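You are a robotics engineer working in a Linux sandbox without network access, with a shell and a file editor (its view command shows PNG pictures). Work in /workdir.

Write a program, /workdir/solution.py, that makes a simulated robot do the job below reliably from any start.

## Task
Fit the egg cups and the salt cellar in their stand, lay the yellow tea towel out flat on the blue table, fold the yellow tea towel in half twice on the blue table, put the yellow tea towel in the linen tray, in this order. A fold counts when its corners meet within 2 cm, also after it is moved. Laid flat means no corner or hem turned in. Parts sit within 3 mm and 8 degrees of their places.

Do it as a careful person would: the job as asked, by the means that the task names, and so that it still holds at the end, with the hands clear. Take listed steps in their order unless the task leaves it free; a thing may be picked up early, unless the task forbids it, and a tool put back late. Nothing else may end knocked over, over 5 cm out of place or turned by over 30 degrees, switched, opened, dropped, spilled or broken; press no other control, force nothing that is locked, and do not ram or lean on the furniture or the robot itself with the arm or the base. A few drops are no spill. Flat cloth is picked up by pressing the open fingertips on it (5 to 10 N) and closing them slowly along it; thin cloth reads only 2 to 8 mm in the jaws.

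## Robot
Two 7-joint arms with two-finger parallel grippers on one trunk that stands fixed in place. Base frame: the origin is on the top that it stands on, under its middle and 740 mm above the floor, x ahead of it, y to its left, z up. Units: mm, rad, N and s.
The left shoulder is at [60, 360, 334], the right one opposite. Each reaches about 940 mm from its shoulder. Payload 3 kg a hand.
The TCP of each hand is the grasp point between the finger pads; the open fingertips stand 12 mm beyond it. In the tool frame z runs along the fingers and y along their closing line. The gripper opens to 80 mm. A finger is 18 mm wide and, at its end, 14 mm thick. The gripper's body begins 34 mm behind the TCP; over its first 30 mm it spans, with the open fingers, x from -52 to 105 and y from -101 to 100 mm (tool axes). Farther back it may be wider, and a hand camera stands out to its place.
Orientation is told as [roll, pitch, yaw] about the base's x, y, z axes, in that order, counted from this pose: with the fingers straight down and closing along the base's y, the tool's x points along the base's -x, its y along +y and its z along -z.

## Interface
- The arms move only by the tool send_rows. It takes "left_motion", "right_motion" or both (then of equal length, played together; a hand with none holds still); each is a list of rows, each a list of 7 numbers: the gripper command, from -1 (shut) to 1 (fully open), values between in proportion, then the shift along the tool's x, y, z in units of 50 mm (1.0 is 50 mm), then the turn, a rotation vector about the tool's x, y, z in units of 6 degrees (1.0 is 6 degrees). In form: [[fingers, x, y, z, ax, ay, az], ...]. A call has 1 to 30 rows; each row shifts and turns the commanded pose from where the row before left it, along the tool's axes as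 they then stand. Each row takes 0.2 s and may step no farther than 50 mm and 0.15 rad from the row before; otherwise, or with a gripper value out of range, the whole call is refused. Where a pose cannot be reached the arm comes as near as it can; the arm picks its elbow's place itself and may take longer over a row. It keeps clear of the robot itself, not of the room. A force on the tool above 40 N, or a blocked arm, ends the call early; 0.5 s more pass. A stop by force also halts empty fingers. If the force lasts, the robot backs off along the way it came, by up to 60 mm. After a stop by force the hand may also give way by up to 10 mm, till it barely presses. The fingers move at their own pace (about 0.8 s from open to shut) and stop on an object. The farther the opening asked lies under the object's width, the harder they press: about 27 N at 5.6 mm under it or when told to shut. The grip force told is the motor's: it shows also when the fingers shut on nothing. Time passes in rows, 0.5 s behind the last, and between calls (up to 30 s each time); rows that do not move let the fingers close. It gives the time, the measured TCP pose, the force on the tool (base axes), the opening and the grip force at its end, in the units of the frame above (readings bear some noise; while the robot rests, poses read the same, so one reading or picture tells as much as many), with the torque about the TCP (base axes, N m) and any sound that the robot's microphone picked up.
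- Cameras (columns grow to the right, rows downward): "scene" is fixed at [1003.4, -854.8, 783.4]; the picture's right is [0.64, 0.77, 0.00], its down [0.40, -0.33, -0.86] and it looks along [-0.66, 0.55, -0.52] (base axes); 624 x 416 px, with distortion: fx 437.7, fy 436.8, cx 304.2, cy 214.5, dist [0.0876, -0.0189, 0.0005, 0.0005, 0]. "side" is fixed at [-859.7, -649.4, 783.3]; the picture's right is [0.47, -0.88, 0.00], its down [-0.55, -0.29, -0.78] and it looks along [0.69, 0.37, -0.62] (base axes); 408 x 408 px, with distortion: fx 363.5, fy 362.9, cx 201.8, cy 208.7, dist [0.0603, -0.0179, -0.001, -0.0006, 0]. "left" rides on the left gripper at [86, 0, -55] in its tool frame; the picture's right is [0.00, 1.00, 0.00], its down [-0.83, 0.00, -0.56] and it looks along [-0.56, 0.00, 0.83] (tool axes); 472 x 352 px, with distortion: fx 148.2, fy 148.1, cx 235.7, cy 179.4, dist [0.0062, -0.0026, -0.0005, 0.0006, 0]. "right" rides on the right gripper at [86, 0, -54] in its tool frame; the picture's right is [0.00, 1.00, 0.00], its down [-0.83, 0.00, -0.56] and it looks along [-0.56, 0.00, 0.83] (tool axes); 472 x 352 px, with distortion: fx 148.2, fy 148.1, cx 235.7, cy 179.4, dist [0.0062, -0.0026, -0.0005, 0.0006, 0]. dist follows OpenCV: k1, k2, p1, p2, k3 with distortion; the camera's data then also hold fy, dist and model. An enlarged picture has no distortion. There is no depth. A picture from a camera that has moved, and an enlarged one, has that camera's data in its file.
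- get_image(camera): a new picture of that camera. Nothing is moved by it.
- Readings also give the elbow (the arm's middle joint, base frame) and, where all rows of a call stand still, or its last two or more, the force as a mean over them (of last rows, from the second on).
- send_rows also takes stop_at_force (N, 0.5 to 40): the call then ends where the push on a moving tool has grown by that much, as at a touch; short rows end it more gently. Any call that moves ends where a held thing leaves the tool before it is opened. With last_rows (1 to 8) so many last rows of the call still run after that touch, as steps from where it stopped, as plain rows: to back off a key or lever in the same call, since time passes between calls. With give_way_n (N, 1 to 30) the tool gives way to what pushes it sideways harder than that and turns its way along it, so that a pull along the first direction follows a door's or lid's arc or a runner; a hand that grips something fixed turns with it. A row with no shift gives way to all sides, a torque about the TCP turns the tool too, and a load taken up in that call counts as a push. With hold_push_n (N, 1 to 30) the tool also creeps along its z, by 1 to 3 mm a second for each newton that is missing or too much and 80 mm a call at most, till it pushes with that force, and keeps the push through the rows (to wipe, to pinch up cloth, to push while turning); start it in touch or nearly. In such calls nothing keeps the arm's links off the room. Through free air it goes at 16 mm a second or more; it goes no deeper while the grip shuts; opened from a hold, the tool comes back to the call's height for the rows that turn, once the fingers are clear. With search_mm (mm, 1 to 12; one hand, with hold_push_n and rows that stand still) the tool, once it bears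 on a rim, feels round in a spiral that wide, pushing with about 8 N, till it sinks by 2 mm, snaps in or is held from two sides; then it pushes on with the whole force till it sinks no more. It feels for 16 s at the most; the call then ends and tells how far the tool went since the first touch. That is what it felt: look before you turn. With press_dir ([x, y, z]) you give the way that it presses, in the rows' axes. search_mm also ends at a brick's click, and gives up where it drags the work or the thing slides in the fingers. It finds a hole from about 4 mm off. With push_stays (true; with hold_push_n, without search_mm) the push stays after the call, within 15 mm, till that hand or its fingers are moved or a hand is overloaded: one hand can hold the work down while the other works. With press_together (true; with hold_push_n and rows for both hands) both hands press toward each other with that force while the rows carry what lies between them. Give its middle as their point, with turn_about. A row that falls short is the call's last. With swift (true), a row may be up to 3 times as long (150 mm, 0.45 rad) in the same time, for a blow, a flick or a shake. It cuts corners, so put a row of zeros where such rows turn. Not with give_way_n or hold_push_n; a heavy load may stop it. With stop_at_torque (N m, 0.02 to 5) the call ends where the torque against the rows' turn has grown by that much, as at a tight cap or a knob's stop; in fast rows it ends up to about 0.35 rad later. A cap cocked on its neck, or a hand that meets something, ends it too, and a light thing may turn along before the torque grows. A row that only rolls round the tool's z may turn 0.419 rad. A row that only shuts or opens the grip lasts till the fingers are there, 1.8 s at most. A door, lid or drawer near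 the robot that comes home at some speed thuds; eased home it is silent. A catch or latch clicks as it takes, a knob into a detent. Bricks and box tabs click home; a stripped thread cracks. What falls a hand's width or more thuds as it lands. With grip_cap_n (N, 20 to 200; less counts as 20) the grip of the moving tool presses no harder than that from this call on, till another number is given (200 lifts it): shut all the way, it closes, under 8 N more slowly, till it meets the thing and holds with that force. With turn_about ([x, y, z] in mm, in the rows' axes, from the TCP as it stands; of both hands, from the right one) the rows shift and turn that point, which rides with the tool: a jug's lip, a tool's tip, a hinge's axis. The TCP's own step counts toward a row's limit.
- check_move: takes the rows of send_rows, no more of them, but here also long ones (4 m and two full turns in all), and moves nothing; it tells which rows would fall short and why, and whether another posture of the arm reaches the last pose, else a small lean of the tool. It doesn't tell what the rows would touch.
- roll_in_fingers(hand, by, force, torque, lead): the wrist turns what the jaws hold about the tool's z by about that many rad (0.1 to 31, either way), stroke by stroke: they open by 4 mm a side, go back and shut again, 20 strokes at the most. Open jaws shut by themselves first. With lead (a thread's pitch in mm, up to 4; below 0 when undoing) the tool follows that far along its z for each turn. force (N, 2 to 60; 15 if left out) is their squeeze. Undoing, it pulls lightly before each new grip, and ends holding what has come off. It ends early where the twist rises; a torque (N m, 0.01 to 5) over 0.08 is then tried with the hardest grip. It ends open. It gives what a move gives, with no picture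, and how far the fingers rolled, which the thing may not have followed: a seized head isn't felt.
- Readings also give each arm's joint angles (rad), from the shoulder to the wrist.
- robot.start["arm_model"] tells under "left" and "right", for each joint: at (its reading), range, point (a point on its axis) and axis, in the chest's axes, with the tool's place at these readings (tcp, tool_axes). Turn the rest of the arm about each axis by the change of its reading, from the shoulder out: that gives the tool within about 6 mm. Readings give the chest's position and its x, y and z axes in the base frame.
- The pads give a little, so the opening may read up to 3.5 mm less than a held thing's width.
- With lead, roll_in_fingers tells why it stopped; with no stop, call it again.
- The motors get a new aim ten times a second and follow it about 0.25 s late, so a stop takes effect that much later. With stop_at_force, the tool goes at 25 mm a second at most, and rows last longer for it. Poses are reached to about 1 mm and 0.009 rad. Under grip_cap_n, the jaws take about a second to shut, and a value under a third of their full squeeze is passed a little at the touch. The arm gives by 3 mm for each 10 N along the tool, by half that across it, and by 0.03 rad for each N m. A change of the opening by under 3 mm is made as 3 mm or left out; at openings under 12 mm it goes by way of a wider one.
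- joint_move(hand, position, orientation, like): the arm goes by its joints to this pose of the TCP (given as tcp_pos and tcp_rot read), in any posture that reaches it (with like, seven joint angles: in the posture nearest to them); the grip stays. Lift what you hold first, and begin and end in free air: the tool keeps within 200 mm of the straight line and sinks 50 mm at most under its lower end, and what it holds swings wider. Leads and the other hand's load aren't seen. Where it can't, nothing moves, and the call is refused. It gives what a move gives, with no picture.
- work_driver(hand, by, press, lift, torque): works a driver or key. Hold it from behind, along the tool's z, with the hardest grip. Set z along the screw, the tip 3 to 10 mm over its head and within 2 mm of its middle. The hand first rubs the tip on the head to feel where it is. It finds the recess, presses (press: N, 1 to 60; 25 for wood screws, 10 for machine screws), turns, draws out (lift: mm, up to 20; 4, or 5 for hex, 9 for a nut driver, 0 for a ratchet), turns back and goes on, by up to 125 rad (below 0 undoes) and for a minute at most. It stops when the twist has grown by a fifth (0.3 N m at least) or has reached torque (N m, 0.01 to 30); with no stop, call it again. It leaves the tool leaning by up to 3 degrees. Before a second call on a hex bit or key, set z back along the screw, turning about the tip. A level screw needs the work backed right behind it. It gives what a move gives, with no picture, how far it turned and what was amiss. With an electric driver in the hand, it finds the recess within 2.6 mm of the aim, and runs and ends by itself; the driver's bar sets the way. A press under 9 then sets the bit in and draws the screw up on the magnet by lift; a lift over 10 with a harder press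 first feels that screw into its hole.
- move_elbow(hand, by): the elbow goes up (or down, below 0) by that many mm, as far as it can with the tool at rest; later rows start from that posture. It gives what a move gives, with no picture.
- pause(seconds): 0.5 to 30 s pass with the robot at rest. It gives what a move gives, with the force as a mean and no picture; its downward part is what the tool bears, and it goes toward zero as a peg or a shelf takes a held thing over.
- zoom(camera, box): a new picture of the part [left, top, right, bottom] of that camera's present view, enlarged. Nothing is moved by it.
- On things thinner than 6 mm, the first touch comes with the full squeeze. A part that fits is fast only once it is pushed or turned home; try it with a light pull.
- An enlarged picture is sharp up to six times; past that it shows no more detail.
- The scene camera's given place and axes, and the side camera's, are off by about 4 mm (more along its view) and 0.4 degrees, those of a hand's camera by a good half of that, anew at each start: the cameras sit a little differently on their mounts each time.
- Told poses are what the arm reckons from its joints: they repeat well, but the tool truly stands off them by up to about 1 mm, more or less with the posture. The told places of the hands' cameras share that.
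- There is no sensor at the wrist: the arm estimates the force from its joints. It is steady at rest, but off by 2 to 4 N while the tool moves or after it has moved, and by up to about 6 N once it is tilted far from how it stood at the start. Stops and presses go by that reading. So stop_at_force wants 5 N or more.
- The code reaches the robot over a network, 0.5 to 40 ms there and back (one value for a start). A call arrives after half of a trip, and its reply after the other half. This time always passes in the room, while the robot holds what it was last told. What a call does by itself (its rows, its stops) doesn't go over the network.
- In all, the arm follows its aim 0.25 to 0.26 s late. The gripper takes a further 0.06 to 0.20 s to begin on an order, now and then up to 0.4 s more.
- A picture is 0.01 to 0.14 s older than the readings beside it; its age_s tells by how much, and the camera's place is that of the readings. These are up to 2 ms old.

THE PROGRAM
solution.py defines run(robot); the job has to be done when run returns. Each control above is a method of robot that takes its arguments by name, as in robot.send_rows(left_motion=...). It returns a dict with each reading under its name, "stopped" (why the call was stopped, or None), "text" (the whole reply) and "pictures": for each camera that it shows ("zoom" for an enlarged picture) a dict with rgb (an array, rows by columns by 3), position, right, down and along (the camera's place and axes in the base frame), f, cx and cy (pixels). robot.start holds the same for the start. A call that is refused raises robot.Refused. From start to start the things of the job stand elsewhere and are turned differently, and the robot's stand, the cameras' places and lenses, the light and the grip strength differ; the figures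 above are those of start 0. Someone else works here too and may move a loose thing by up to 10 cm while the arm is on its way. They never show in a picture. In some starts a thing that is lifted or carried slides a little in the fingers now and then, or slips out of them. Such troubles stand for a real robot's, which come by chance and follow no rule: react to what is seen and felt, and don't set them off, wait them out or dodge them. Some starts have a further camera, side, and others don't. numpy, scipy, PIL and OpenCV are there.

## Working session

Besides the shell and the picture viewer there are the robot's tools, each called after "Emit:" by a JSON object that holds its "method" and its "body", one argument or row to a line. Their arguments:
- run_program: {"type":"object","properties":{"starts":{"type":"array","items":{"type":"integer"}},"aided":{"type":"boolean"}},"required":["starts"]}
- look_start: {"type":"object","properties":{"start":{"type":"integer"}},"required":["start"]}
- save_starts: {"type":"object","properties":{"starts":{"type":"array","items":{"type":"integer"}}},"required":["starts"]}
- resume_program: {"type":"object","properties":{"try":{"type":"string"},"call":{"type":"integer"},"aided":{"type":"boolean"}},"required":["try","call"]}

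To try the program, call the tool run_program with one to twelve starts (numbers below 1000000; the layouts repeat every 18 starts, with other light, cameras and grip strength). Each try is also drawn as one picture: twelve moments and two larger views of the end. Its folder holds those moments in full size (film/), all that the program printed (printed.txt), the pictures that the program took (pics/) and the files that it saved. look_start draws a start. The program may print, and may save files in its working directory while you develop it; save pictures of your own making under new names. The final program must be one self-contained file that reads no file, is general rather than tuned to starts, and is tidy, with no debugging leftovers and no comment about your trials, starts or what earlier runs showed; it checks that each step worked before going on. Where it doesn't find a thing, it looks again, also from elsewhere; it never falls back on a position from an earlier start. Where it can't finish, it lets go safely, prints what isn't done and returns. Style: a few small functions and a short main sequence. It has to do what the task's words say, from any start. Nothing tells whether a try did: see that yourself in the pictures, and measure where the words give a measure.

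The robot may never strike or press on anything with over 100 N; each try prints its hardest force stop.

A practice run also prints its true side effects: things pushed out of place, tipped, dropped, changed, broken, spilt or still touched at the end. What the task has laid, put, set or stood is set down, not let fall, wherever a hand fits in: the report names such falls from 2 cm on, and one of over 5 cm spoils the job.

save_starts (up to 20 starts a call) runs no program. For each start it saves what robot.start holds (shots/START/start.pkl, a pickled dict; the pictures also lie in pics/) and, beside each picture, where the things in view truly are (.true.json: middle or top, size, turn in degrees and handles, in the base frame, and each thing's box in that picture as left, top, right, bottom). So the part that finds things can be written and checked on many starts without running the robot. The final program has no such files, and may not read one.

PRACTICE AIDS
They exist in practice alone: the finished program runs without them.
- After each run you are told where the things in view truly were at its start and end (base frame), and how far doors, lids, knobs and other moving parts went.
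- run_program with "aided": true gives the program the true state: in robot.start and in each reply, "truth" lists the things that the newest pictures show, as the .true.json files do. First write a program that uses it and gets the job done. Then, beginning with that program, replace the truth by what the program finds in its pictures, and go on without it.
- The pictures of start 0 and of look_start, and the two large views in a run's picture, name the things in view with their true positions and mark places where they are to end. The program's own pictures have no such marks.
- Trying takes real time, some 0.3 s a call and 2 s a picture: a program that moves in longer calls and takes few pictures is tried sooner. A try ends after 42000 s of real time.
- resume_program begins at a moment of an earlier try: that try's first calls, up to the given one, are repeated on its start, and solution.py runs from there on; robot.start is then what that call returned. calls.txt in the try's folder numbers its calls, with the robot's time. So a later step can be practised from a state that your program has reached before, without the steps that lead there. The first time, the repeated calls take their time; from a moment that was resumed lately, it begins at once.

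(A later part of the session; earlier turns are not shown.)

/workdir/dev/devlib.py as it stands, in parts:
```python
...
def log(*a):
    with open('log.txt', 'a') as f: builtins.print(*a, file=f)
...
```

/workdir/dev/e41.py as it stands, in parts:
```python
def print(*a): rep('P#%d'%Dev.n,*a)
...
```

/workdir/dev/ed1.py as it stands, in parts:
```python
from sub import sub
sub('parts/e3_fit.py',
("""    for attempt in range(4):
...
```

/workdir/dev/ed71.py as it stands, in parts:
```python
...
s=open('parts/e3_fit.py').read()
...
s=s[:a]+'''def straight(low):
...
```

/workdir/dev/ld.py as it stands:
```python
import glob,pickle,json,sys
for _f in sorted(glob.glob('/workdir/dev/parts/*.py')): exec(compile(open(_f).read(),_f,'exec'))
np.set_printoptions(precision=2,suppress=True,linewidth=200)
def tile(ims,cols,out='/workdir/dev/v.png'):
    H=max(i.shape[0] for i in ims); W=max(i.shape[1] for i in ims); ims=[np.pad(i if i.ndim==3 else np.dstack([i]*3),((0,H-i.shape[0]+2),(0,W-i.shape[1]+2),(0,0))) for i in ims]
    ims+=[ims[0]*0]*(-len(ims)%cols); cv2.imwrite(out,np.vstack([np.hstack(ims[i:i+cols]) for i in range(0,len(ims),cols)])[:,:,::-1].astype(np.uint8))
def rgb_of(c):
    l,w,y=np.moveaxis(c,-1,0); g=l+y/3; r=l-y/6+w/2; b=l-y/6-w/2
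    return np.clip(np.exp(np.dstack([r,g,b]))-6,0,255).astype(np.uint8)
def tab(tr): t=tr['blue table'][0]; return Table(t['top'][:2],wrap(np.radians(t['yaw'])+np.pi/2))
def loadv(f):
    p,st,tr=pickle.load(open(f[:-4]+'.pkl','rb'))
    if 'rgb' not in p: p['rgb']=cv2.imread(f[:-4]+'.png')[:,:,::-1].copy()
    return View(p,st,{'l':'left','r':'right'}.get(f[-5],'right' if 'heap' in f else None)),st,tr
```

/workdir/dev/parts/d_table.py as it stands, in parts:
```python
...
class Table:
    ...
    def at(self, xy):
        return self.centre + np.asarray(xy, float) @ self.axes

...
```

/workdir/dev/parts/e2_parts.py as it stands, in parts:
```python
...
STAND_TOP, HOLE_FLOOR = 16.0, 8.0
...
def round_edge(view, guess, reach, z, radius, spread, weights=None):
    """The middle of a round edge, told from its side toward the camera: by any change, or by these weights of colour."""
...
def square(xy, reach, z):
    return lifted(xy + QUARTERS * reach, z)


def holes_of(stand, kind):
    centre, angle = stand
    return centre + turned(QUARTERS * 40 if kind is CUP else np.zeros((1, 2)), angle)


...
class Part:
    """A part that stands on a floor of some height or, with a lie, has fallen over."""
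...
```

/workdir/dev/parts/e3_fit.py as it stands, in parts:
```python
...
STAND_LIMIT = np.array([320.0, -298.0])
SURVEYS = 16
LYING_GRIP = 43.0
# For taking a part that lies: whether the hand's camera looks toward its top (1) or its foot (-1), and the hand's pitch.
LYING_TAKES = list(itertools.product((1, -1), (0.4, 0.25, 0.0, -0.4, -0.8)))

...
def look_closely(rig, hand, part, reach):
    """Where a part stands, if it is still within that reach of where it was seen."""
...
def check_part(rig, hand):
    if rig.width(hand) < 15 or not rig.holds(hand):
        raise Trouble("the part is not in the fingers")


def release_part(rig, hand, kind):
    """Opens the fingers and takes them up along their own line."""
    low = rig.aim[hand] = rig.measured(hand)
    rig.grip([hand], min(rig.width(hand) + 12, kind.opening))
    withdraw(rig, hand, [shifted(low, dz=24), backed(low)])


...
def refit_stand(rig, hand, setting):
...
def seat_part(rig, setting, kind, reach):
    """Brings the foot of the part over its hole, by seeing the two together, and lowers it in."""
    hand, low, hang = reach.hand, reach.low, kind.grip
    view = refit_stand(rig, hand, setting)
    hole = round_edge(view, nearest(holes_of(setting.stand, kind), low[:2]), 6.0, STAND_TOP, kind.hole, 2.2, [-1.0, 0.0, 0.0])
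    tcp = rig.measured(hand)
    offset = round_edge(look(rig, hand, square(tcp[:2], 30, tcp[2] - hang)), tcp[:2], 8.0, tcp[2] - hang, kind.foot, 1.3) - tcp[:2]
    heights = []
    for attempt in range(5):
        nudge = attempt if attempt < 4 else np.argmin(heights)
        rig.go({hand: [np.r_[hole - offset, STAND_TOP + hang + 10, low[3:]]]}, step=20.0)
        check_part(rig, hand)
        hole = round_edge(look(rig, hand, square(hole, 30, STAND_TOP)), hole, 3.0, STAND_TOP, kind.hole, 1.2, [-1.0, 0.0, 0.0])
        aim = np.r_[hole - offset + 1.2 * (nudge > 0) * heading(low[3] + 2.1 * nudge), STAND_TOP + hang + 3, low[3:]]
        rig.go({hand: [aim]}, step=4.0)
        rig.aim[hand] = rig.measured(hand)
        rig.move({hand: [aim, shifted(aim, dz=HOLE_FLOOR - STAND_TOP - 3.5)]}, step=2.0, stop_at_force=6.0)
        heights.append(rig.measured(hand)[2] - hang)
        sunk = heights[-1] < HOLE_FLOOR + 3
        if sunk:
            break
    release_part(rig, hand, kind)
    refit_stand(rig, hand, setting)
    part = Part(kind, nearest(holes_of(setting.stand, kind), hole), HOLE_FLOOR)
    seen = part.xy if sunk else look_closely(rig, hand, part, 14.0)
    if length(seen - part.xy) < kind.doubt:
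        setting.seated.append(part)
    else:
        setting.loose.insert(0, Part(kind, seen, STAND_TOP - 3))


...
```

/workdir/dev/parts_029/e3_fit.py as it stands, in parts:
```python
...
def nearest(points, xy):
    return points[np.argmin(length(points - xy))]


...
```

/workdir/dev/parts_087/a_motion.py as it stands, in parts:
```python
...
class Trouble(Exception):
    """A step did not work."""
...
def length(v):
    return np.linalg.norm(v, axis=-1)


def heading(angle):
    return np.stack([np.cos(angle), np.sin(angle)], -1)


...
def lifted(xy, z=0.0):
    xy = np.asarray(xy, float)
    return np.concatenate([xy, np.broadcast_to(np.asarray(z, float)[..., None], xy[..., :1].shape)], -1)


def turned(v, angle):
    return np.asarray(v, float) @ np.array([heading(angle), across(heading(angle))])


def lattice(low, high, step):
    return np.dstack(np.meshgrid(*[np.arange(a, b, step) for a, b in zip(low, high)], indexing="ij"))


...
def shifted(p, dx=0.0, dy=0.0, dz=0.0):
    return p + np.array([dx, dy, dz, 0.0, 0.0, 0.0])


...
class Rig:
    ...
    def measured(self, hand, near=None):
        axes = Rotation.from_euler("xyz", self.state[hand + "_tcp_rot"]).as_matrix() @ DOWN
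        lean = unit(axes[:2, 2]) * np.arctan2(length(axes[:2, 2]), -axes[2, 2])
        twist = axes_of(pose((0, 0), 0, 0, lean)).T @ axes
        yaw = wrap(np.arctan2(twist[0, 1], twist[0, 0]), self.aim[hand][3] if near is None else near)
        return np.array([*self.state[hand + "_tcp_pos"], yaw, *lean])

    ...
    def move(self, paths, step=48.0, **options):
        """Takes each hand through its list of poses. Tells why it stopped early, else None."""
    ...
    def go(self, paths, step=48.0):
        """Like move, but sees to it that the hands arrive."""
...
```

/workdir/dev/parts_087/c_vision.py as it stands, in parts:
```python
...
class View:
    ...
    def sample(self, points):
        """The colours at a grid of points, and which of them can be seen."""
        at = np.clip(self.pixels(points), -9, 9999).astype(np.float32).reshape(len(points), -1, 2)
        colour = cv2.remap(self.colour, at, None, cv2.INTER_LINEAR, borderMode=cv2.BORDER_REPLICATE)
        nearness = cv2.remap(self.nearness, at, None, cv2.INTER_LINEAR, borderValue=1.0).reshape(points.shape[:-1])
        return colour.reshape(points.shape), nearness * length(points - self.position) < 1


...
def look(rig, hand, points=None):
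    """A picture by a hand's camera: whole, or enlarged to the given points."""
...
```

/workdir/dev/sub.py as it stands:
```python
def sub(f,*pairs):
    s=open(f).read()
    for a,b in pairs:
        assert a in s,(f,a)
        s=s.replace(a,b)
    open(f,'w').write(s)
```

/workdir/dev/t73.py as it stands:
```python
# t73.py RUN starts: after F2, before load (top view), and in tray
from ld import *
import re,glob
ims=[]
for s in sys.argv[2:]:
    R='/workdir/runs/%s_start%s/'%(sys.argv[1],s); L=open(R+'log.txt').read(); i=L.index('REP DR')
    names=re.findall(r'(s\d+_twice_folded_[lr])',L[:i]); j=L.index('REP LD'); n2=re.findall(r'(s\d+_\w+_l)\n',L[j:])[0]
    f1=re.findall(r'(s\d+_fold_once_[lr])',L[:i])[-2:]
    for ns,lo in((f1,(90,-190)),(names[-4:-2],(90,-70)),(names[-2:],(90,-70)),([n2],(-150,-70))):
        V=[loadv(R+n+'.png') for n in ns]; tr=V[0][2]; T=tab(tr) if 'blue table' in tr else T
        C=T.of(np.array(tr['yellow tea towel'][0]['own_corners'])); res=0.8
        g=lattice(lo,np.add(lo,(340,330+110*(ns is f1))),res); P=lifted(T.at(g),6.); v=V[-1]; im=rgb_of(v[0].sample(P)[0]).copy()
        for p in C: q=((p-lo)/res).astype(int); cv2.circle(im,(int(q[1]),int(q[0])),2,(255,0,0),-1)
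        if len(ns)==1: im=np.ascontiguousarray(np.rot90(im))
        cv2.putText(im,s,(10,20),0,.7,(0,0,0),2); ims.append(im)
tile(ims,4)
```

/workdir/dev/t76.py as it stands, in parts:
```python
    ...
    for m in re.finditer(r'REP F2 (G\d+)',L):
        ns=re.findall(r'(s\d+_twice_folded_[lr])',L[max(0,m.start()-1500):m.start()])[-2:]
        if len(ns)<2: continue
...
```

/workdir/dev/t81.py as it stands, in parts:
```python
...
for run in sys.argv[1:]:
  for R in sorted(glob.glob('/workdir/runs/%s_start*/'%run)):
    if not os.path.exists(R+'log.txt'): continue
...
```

View /workdir/dev/v.png

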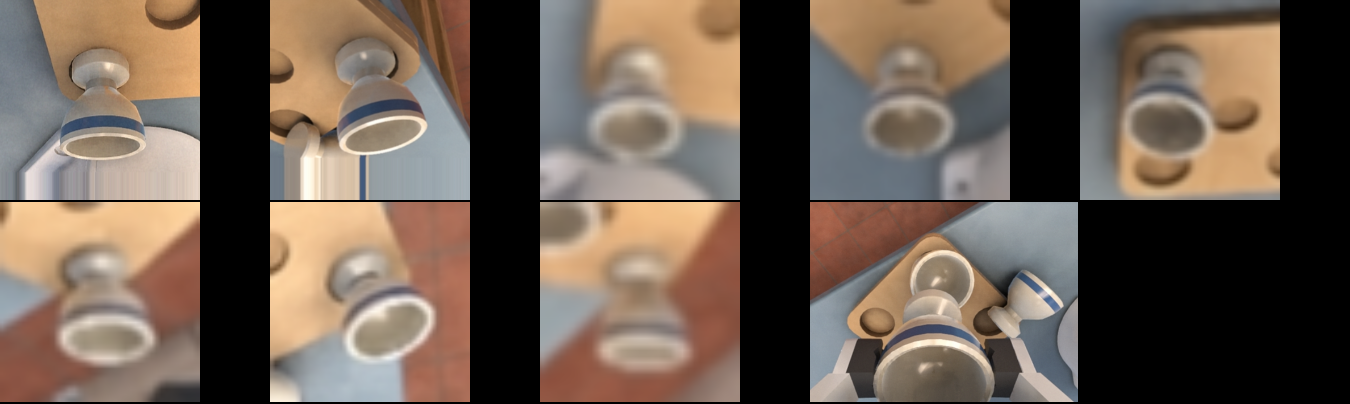

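```bash
cd /workdir/dev; python3 - <<'EOF'
from sub import sub
sub('parts/e3_fit.py',('''    heights = []
    for attempt in range(5):
        nudge = attempt if attempt < 4 else np.argmin(heights)
        rig.go({hand: [np.r_[hole - offset, STAND_TOP + hang + 10, low[3:]]]}, step=20.0)
        check_part(rig, hand)
        hole = round_edge(look(rig, hand, square(hole, 30, STAND_TOP)), hole, 3.0, STAND_TOP, kind.hole, 1.2, [-1.0, 0.0, 0.0])
        aim = np.r_[hole - offset + 1.2 * (nudge > 0) * heading(low[3] + 2.1 * nudge), STAND_TOP + hang + 3, low[3:]]
        rig.go({hand: [aim]}, step=4.0)
        rig.aim[hand] = rig.measured(hand)
        rig.move({hand: [aim, shifted(aim, dz=HOLE_FLOOR - STAND_TOP - 3.5)]}, step=2.0, stop_at_force=6.0)
        heights.append(rig.measured(hand)[2] - hang)
        sunk = heights[-1] < HOLE_FLOOR + 3
        if sunk:
            break
    release_part(rig, hand, kind)
    refit_stand(rig, hand, setting)
    part = Part(kind, nearest(holes_of(setting.stand, kind), hole), HOLE_FLOOR)
    seen = part.xy if sunk else look_closely(rig, hand, part, 14.0)
    if length(seen - part.xy) < kind.doubt:
        setting.seated.append(part)
    else:
        setting.loose.insert(0, Part(kind, seen, STAND_TOP - 3))
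''','''    offset -= 0.75 * heading(low[3]) + 1.8 * low[4:]
    for nudge in NUDGES:
        above = np.r_[hole - offset, STAND_TOP + hang + 10, low[3:]]
        if rig.move({hand: [above]}, step=5.0, stop_at_force=12.0) and rig.aim[hand][2] > above[2] + 4:
            raise Trouble("something is in the way over the hole")
        check_part(rig, hand)
        hole = round_edge(look(rig, hand, square(hole, 30, STAND_TOP)), hole, 3.0, STAND_TOP, kind.hole, 1.2, [-1.0, 0.0, 0.0])
        aim = np.r_[hole - offset + turned(nudge, low[3]), STAND_TOP + hang + 3, low[3:]]
        rig.go({hand: [aim]}, step=4.0)
        rig.aim[hand] = rig.measured(hand)
        rig.move({hand: [aim, shifted(aim, dz=HOLE_FLOOR - STAND_TOP - 3.5)]}, step=2.0, stop_at_force=6.0)
        if rig.measured(hand)[2] - hang < HOLE_FLOOR + 3.5:
            setting.seated.append(Part(kind, nearest(holes_of(setting.stand, kind), hole), HOLE_FLOOR))
            return release_part(rig, hand, kind)
    raise Trouble(f"{kind.name} does not go into its hole")
'''),('SURVEYS = 16\n','''SURVEYS = 16
# Where a hole is sought in turn: ahead of where the camera sees it, and to the left of that.
NUDGES = [(0, 0), (1.7, 0), (-1.7, 0), (0.5, 1.6), (0.5, -1.6), (3.2, 0), (-3.2, 0)]
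'''))
EOF
grep -h "^seat" ../runs/08[78]_*/rep.txt | wc -l; python3 - <<'EOF'
import re,glob,numpy as np
Z=[]
for f in glob.glob('/workdir/runs/08[78]_*/log.txt'):
    for blk in open(f).read().split('>> seat_part')[1:]:
        blk=re.split(r'REP (?:seat|P#)',blk)[0]; hang=45 if 'edge 17' in blk else 62
        z=[float(m.split()[2])-hang for m in re.findall(r'send_rows t [\d.]+ [lr] \[([^]]*)\]',blk)]
        Z+=[round(b,1) for a,b in zip(z,z[1:]) if 17<a<21 and b<a]
print(sorted(Z))
EOF
python3 t67.py 088; for s in 205 212 229; do grep -A22 "FLAT" ../runs/088_start$s/rep.txt | grep -E "FLAT|pmid|sv#|ptak|grips" | head -11| tr '\n' ';'; echo; done; python3 t73.py 088 205 212 229
```

```text
113
[6.8, 7.0, 7.2, 7.2, 7.2, 7.2, 7.3, 7.3, 7.3, 7.3, 7.4, 7.4, 7.4, 7.5, 7.5, 7.5, 7.5, 7.6, 7.6, 7.6, 7.6, 7.6, 7.6, 7.7, 7.7, 7.7, 7.7, 7.7, 7.7, 7.8, 7.8, 7.8, 7.8, 7.8, 7.8, 7.8, 7.8, 7.8, 7.8, 7.9, 7.9, 7.9, 7.9, 7.9, 8.0, 8.0, 8.0, 8.0, 8.0, 8.0, 8.0, 8.1, 8.1, 8.1, 8.1, 8.1, 8.1, 8.1, 8.1, 8.1, 8.1, 8.1, 8.1, 8.1, 8.1, 8.2, 8.2, 8.2, 8.2, 8.2, 8.2, 8.2, 8.2, 8.2, 8.2, 8.2, 8.3, 8.3, 8.4, 8.4, 8.4, 8.4, 8.5, 8.5, 8.5, 8.5, 8.5, 8.5, 8.6, 8.6, 8.6, 8.6, 8.6, 8.6, 8.6, 8.6, 8.6, 8.7, 8.7, 8.7, 8.7, 8.7, 8.7, 8.8, 8.8, 8.8, 8.8, 8.9, 9.0, 9.1, 9.2, 13.0, 13.3, 13.3, 13.3, 13.7, 13.9, 14.0, 14.1, 14.1, 14.1, 14.2, 14.2, 14.2, 14.2, 14.3, 14.4, 14.5, 14.5, 14.5, 14.5, 14.6, 14.6, 14.6, 14.6, 14.6, 14.7, 14.7, 14.8, 14.9, 14.9, 14.9, 14.9, 14.9, 15.0, 15.0, 15.1, 15.1, 15.1, 15.2, 15.2, 15.2, 15.2, 15.3, 15.3, 15.4, 15.4, 15.4, 15.5, 15.5, 15.5, 15.5, 15.5, 15.5, 15.5, 15.6, 15.6, 15.6, 15.7, 15.7, 15.7, 15.7, 15.8, 15.8, 16.0, 16.5]
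088_start204 ['2.0 2.8', '10.8 5.2']
   F1 left   2   0   2 | right   2   2   0
   F2 len   2   4   8 -14 | wid   2   0  -2   0 | z   7   9   9  14
   DR len  -2   0   4   0 | wid   4   2   0  -6 | z   7   8   9  15
   HG len  -2   8  -2  -4 | wid   4   3   4 -12 | out -27  -2   0  30  z 52
   LD len   2   3  -2  -4 | wid  -2  -1   3   1 | z  11  14  13  19
088_start205 ['2.5 2.8', '4.0 6.8']
   F1 left  -3  -8   6 | right   5  -1   6
   F2 len   2   2   2  -6 | wid   7   0  -1  -5 | z   1   5   7  19
   DR len   1   2   2  -5 | wid   5   0  -1  -5 | z   1   5   7  19
   HG len  14   7  -8 -14 | wid  -3   4   2  -4 | out -24   0  -1  24  z 62
   LD len  12   8  -8 -12 | wid   0   2   3  -4 | z   6   9  10  26
088_start212 ['1.8 2.9', '4.0 6.5']
   F1 left   1  -7   8 | right  13  -3  15
   F2 len   0   2   4  -6 | wid   7   2  -2  -7 | z   1   9   9  17
   DR len  -1   1   5  -5 | wid   6   2   0  -8 | z   1   8   9  17
   HG len  10   6  -4 -12 | wid   0   4   2  -6 | out -16  -4  -2  21  z 65
   LD len  11   7  -5 -14 | wid   1   1   2  -4 | z   6  16  12  22
088_start216 ['2.1 3.1', '3.1 6.1']
   F1 left   2  -1   2 | right   1  -2   2
   F2 len  -5  -2   5   1 | wid   7   6  -6  -8 | z   4   5   7  14
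   DR len  -6  -5   4   6 | wid   6   6  -4  -9 | z   3   5   5  12
   HG len   0   8  -6  -2 | wid   6   6   4 -16 | out -32  -8  11  30  z 57
   LD len   3   6  -4  -4 | wid  -1   1   1  -2 | z   8  10  11  17
088_start218 ['1.7 2.6', '4.0 6.6']
   F1 left   1   1   2 | right   1   5  14
   F2 len  -2   0   4  -2 | wid   5   7  -5  -7 | z   1   2   6  13
   DR len  -3  -3   2   4 | wid   4   6  -4  -8 | z   1   2   5  12
   HG len   2   8  -6  -4 | wid   3   5   1  -8 | out -32  -2   5  30  z 48
   LD len   4   6  -4  -6 | wid   0   0   2  -2 | z   6   8   9  14
088_start220 ['1.8 3.2', '3.4 6.4']
   F1 left   1   1   3 | right   3   0   7
   F2 len  -1   1   4  -3 | wid   4   5  -5  -4 | z   1   3   4   9
   DR len  -4  -2   2   4 | wid   5   5  -2  -7 | z   1   3   4   8
   HG len  -1   7  -4  -3 | wid   2   5   1  -9 | out -27  -1  15  13  z 51
   LD len   2   4  -2  -2 | wid   0   2   2  -2 | z   6   8  10  15
088_start226 ['2.0 2.6', '3.8 4.6']
   F1 left   4   2   2 | right  -2   4   3
   F2 len  -6  -1   7   1 | wid   2   6  -4  -4 | z   1   2   8   7
   DR len  -7  -3   6   4 | wid   1   6  -2  -5 | z   1   2   7   9
   HG len -11   3   3   4 | wid   6   3   3 -13 | out -11 -11   9  12  z 58
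   LD len   0   3  -3   1 | wid  -1   4   2  -5 | z   7   9  10  12
088_start227 ['3.0 2.6', '3.3 6.7']
   F1 left   1   7   1 | right   6   8   9
   F2 len  -2  -2   6  -2 | wid   0   8  -4  -4 | z   1   3   4  16
   DR len  -4  -4   4   2 | wid   0   8  -2  -4 | z   1   3   3  15
   HG len   1   9  -5  -6 | wid   0   4   4  -8 | out -30  -8  12  24  z 49
   LD len   4   6  -6  -6 | wid  -5   1   3   1 | z   6   8  10  21
088_start229 ['2.0 3.1', '3.3 4.2']
   F1 left  -4  13   3 | right  -3   9  -8
   F2 len   0  -4   0   4 | wid  -2  10 -10   3 | z   3   5   8   5
   DR len   0  -5   2   3 | wid  -2   9 -11   4 | z   0   2   5   0
   HG len   3   5  -4  -3 | wid   3   2 -13   8 | out  -9 -11  14   6  z 68
   LD len   3   6  -1  -7 | wid   2   3 -13   9 | z   9   7  11   9
088_start231 ['2.0 2.7', '11.7 5.5']
   F1 left   2   1   1 | right   0   6   3
   F2 len  -4  -2   6   0 | wid   6   8  -8  -6 | z   1   2  12  10
   DR len  -7  -5   7   5 | wid   4   7  -6  -6 | z   1   2  12  12
   HG len  -1   1  -1   0 | wid   6   3   2 -11 | out -14 -12  15  12  z 58
   LD len   0   2  -2   0 | wid   1   3   0  -5 | z   6   8  10  11
088_start235 ['2.1 2.9', '3.1 6.5']
   F1 left   2   3   7 | right  -2   5   1
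   F2 len  -2   0   3  -1 | wid   4   7  -6  -5 | z   2   8   6   7
   DR len  -2   0   3   0 | wid   2   8  -6  -4 | z   2   7   5   7
   HG len   2   8  -3  -6 | wid   2   4   4 -10 | out -23   2  10  11  z 55
   LD len   6   6  -5  -6 | wid  -2   1   2  -1 | z   6   9  11  13
F#243 z[1,1,13,7] off[7,6,5,4] tip[6,6,6,4] m3 FLAT;pmid l2.5/21 r2.2/17;sv#274 A0.49 [357,251,361,228] m5;ptak l2.5/21;grips 2.5 2.8;sv#304 A0.26 [180,256,181,253] m2;sv#339 A0.23 [178,236,182,221] m1;ptak l4.0/22;grips 4.0 6.8;
F#426 z[8,6,10,1] off[4,5,10,3] tip[4,5,7,3] m6 FLAT;pmid l2.5/29 r2.5/30;sv#455 A0.50 [362,258,364,229] m4;ptak l1.8/29;grips 1.8 2.9;sv#493 A0.26 [182,255,183,246] m1;sv#520 A0.23 [180,236,183,220] m1;ptak l4.0/29;grips 4.0 6.5;
```

View /workdir/dev/v.png

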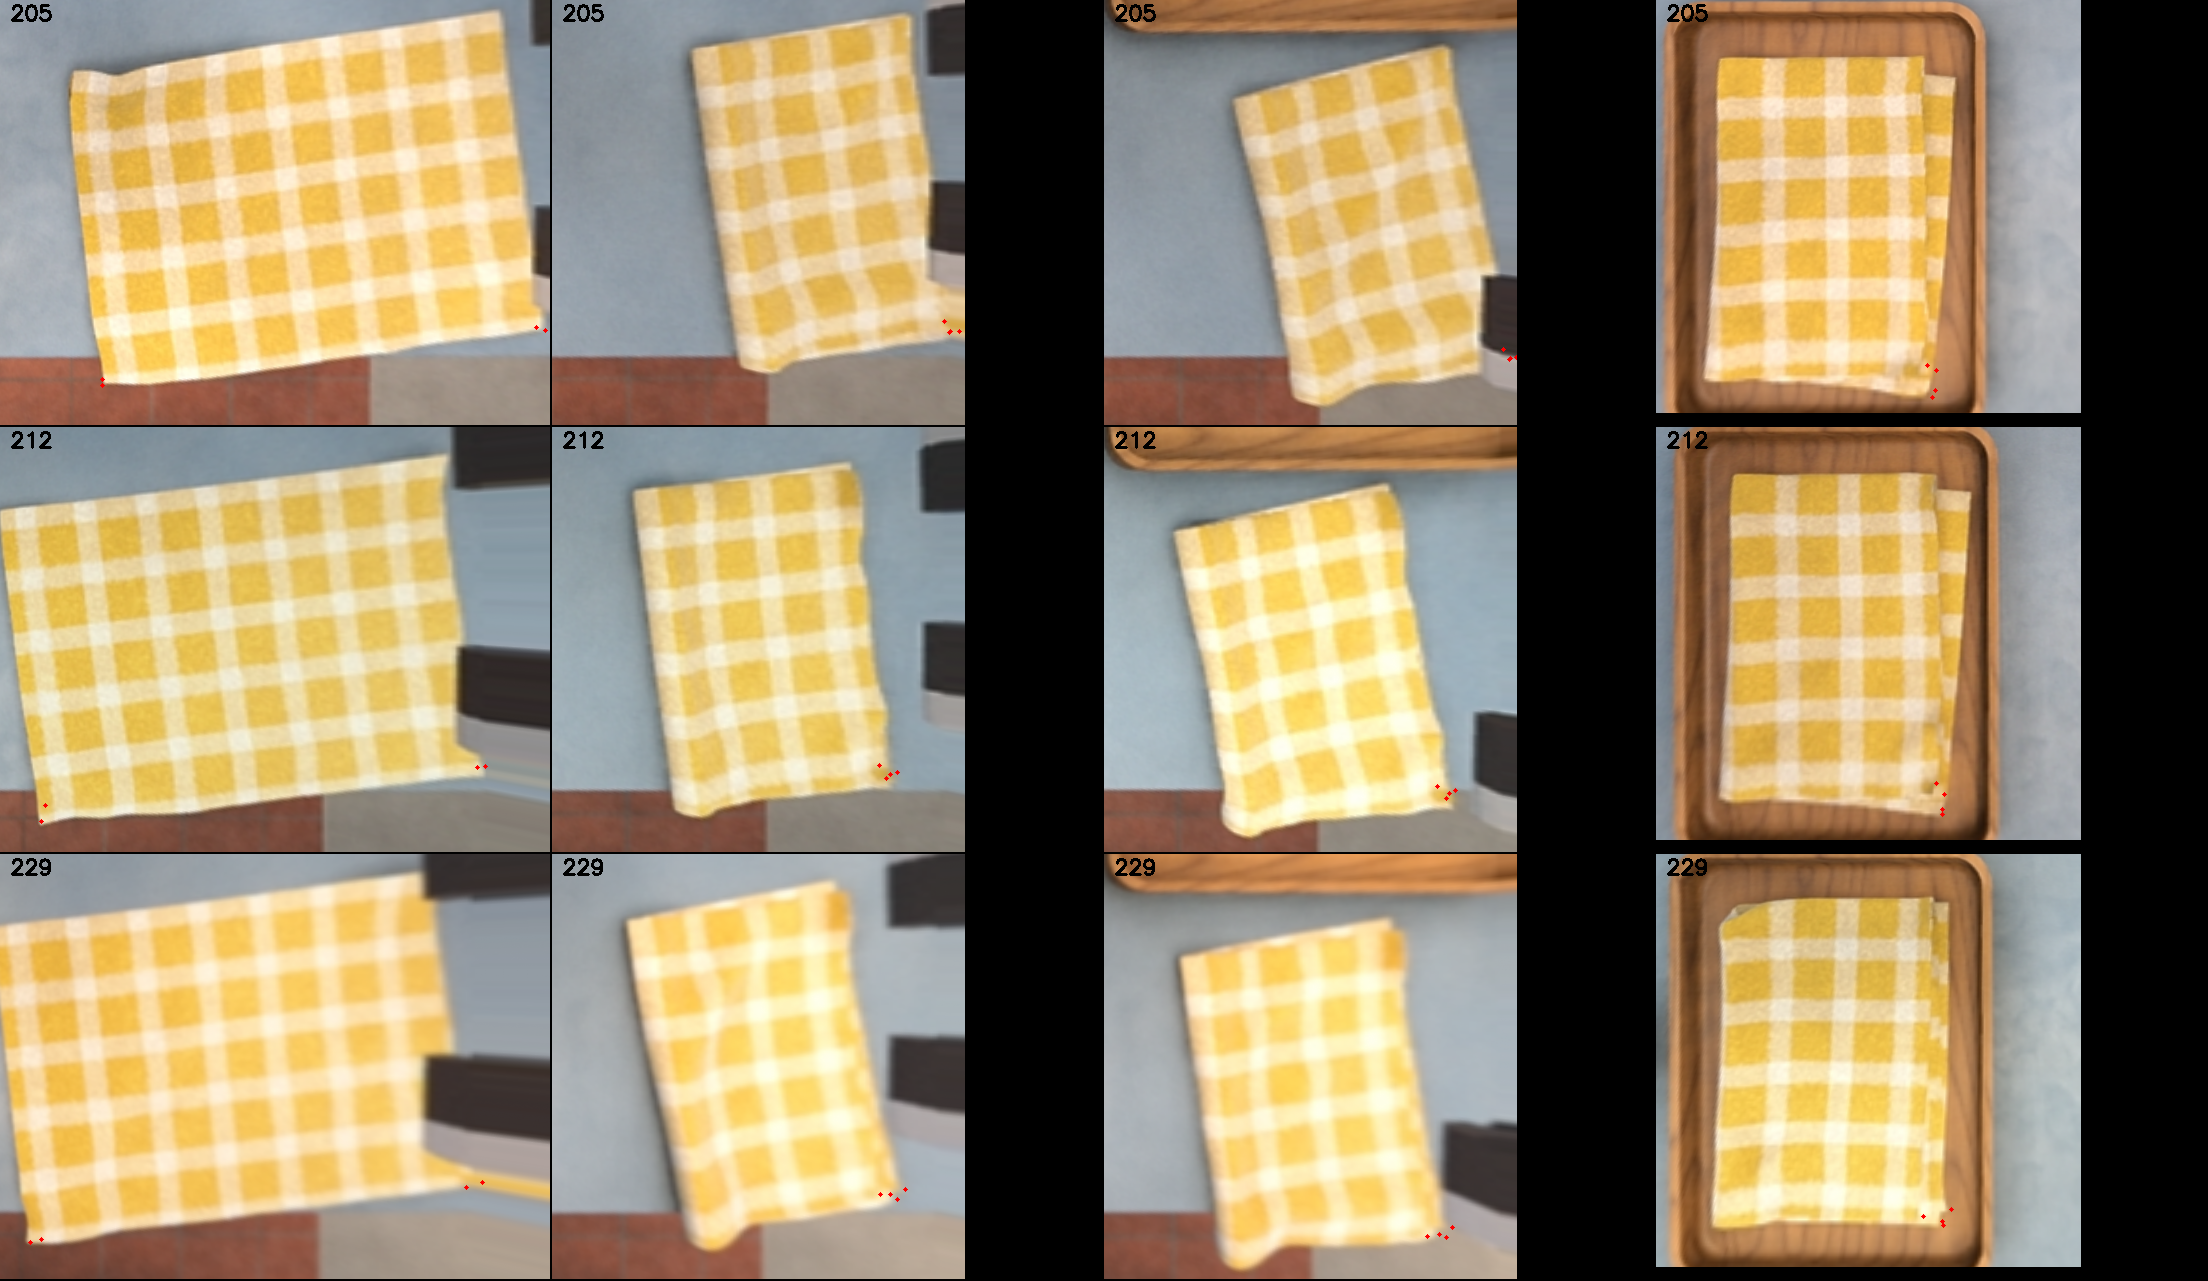

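```bash
cd /workdir/dev; cat > t83.py <<'EOF'
from ld import *
import re,glob
ims=[]
for run in sys.argv[1:]:
  for R in sorted(glob.glob('/workdir/runs/%s_start*/'%run)):
    L=open(R+'log.txt').read()
    for blk in L.split('>> load_tray')[1:]:
        if 'REP LD' not in blk: continue
        G=re.search(r'REP LD (G\d+)',blk)[1]; b=blk.split('>> take_right_edge')[1].split('REP ptak')[0]
        S=re.findall(r'send_rows t [\d.]+ l \[([^]]*)\] F\[([^]]*)\] w(\S+)',b); S=[s for s in S if float(s[0].split()[2])<36]
        n=re.findall(r'(s\d+_twice_folded_[lr])',blk)[:2]; v,st,tr=loadv(R+n[1]+'.png'); T=tab(tr)
        p=np.array(S[-4][0].split(),float); c=eval(re.search(r'REP DR .* (\[\[.*)',blk)[1])[1]
        print(R[-4:-1],G,'off',(np.array(S[0][0].split(),float)[:2]-c).round(),' '.join('%s/%s'%(s[0].split()[2],s[1].split(',')[2]) for s in S),[s[2] for s in S[-3:]])
        g=lattice(np.array(c)-[25,25],np.array(c)+[75,195],0.6); im=rgb_of(v.sample(lifted(T.at(g),4.0))[0]).copy(); cv2.putText(im,R[-4:-1]+G,(2,14),0,.5,(255,0,0)); ims.append(im)
tile(ims,4)
EOF
python3 t83.py 088 087
```

```text
Traceback (most recent call last):
  File "/workdir/dev/t83.py", line 12, in <module>
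    p=np.array(S[-4][0].split(),float); c=eval(re.search(r'REP DR .* (\[\[.*)',blk)[1])[1]
               ~^^^^
IndexError: list index out of range
```

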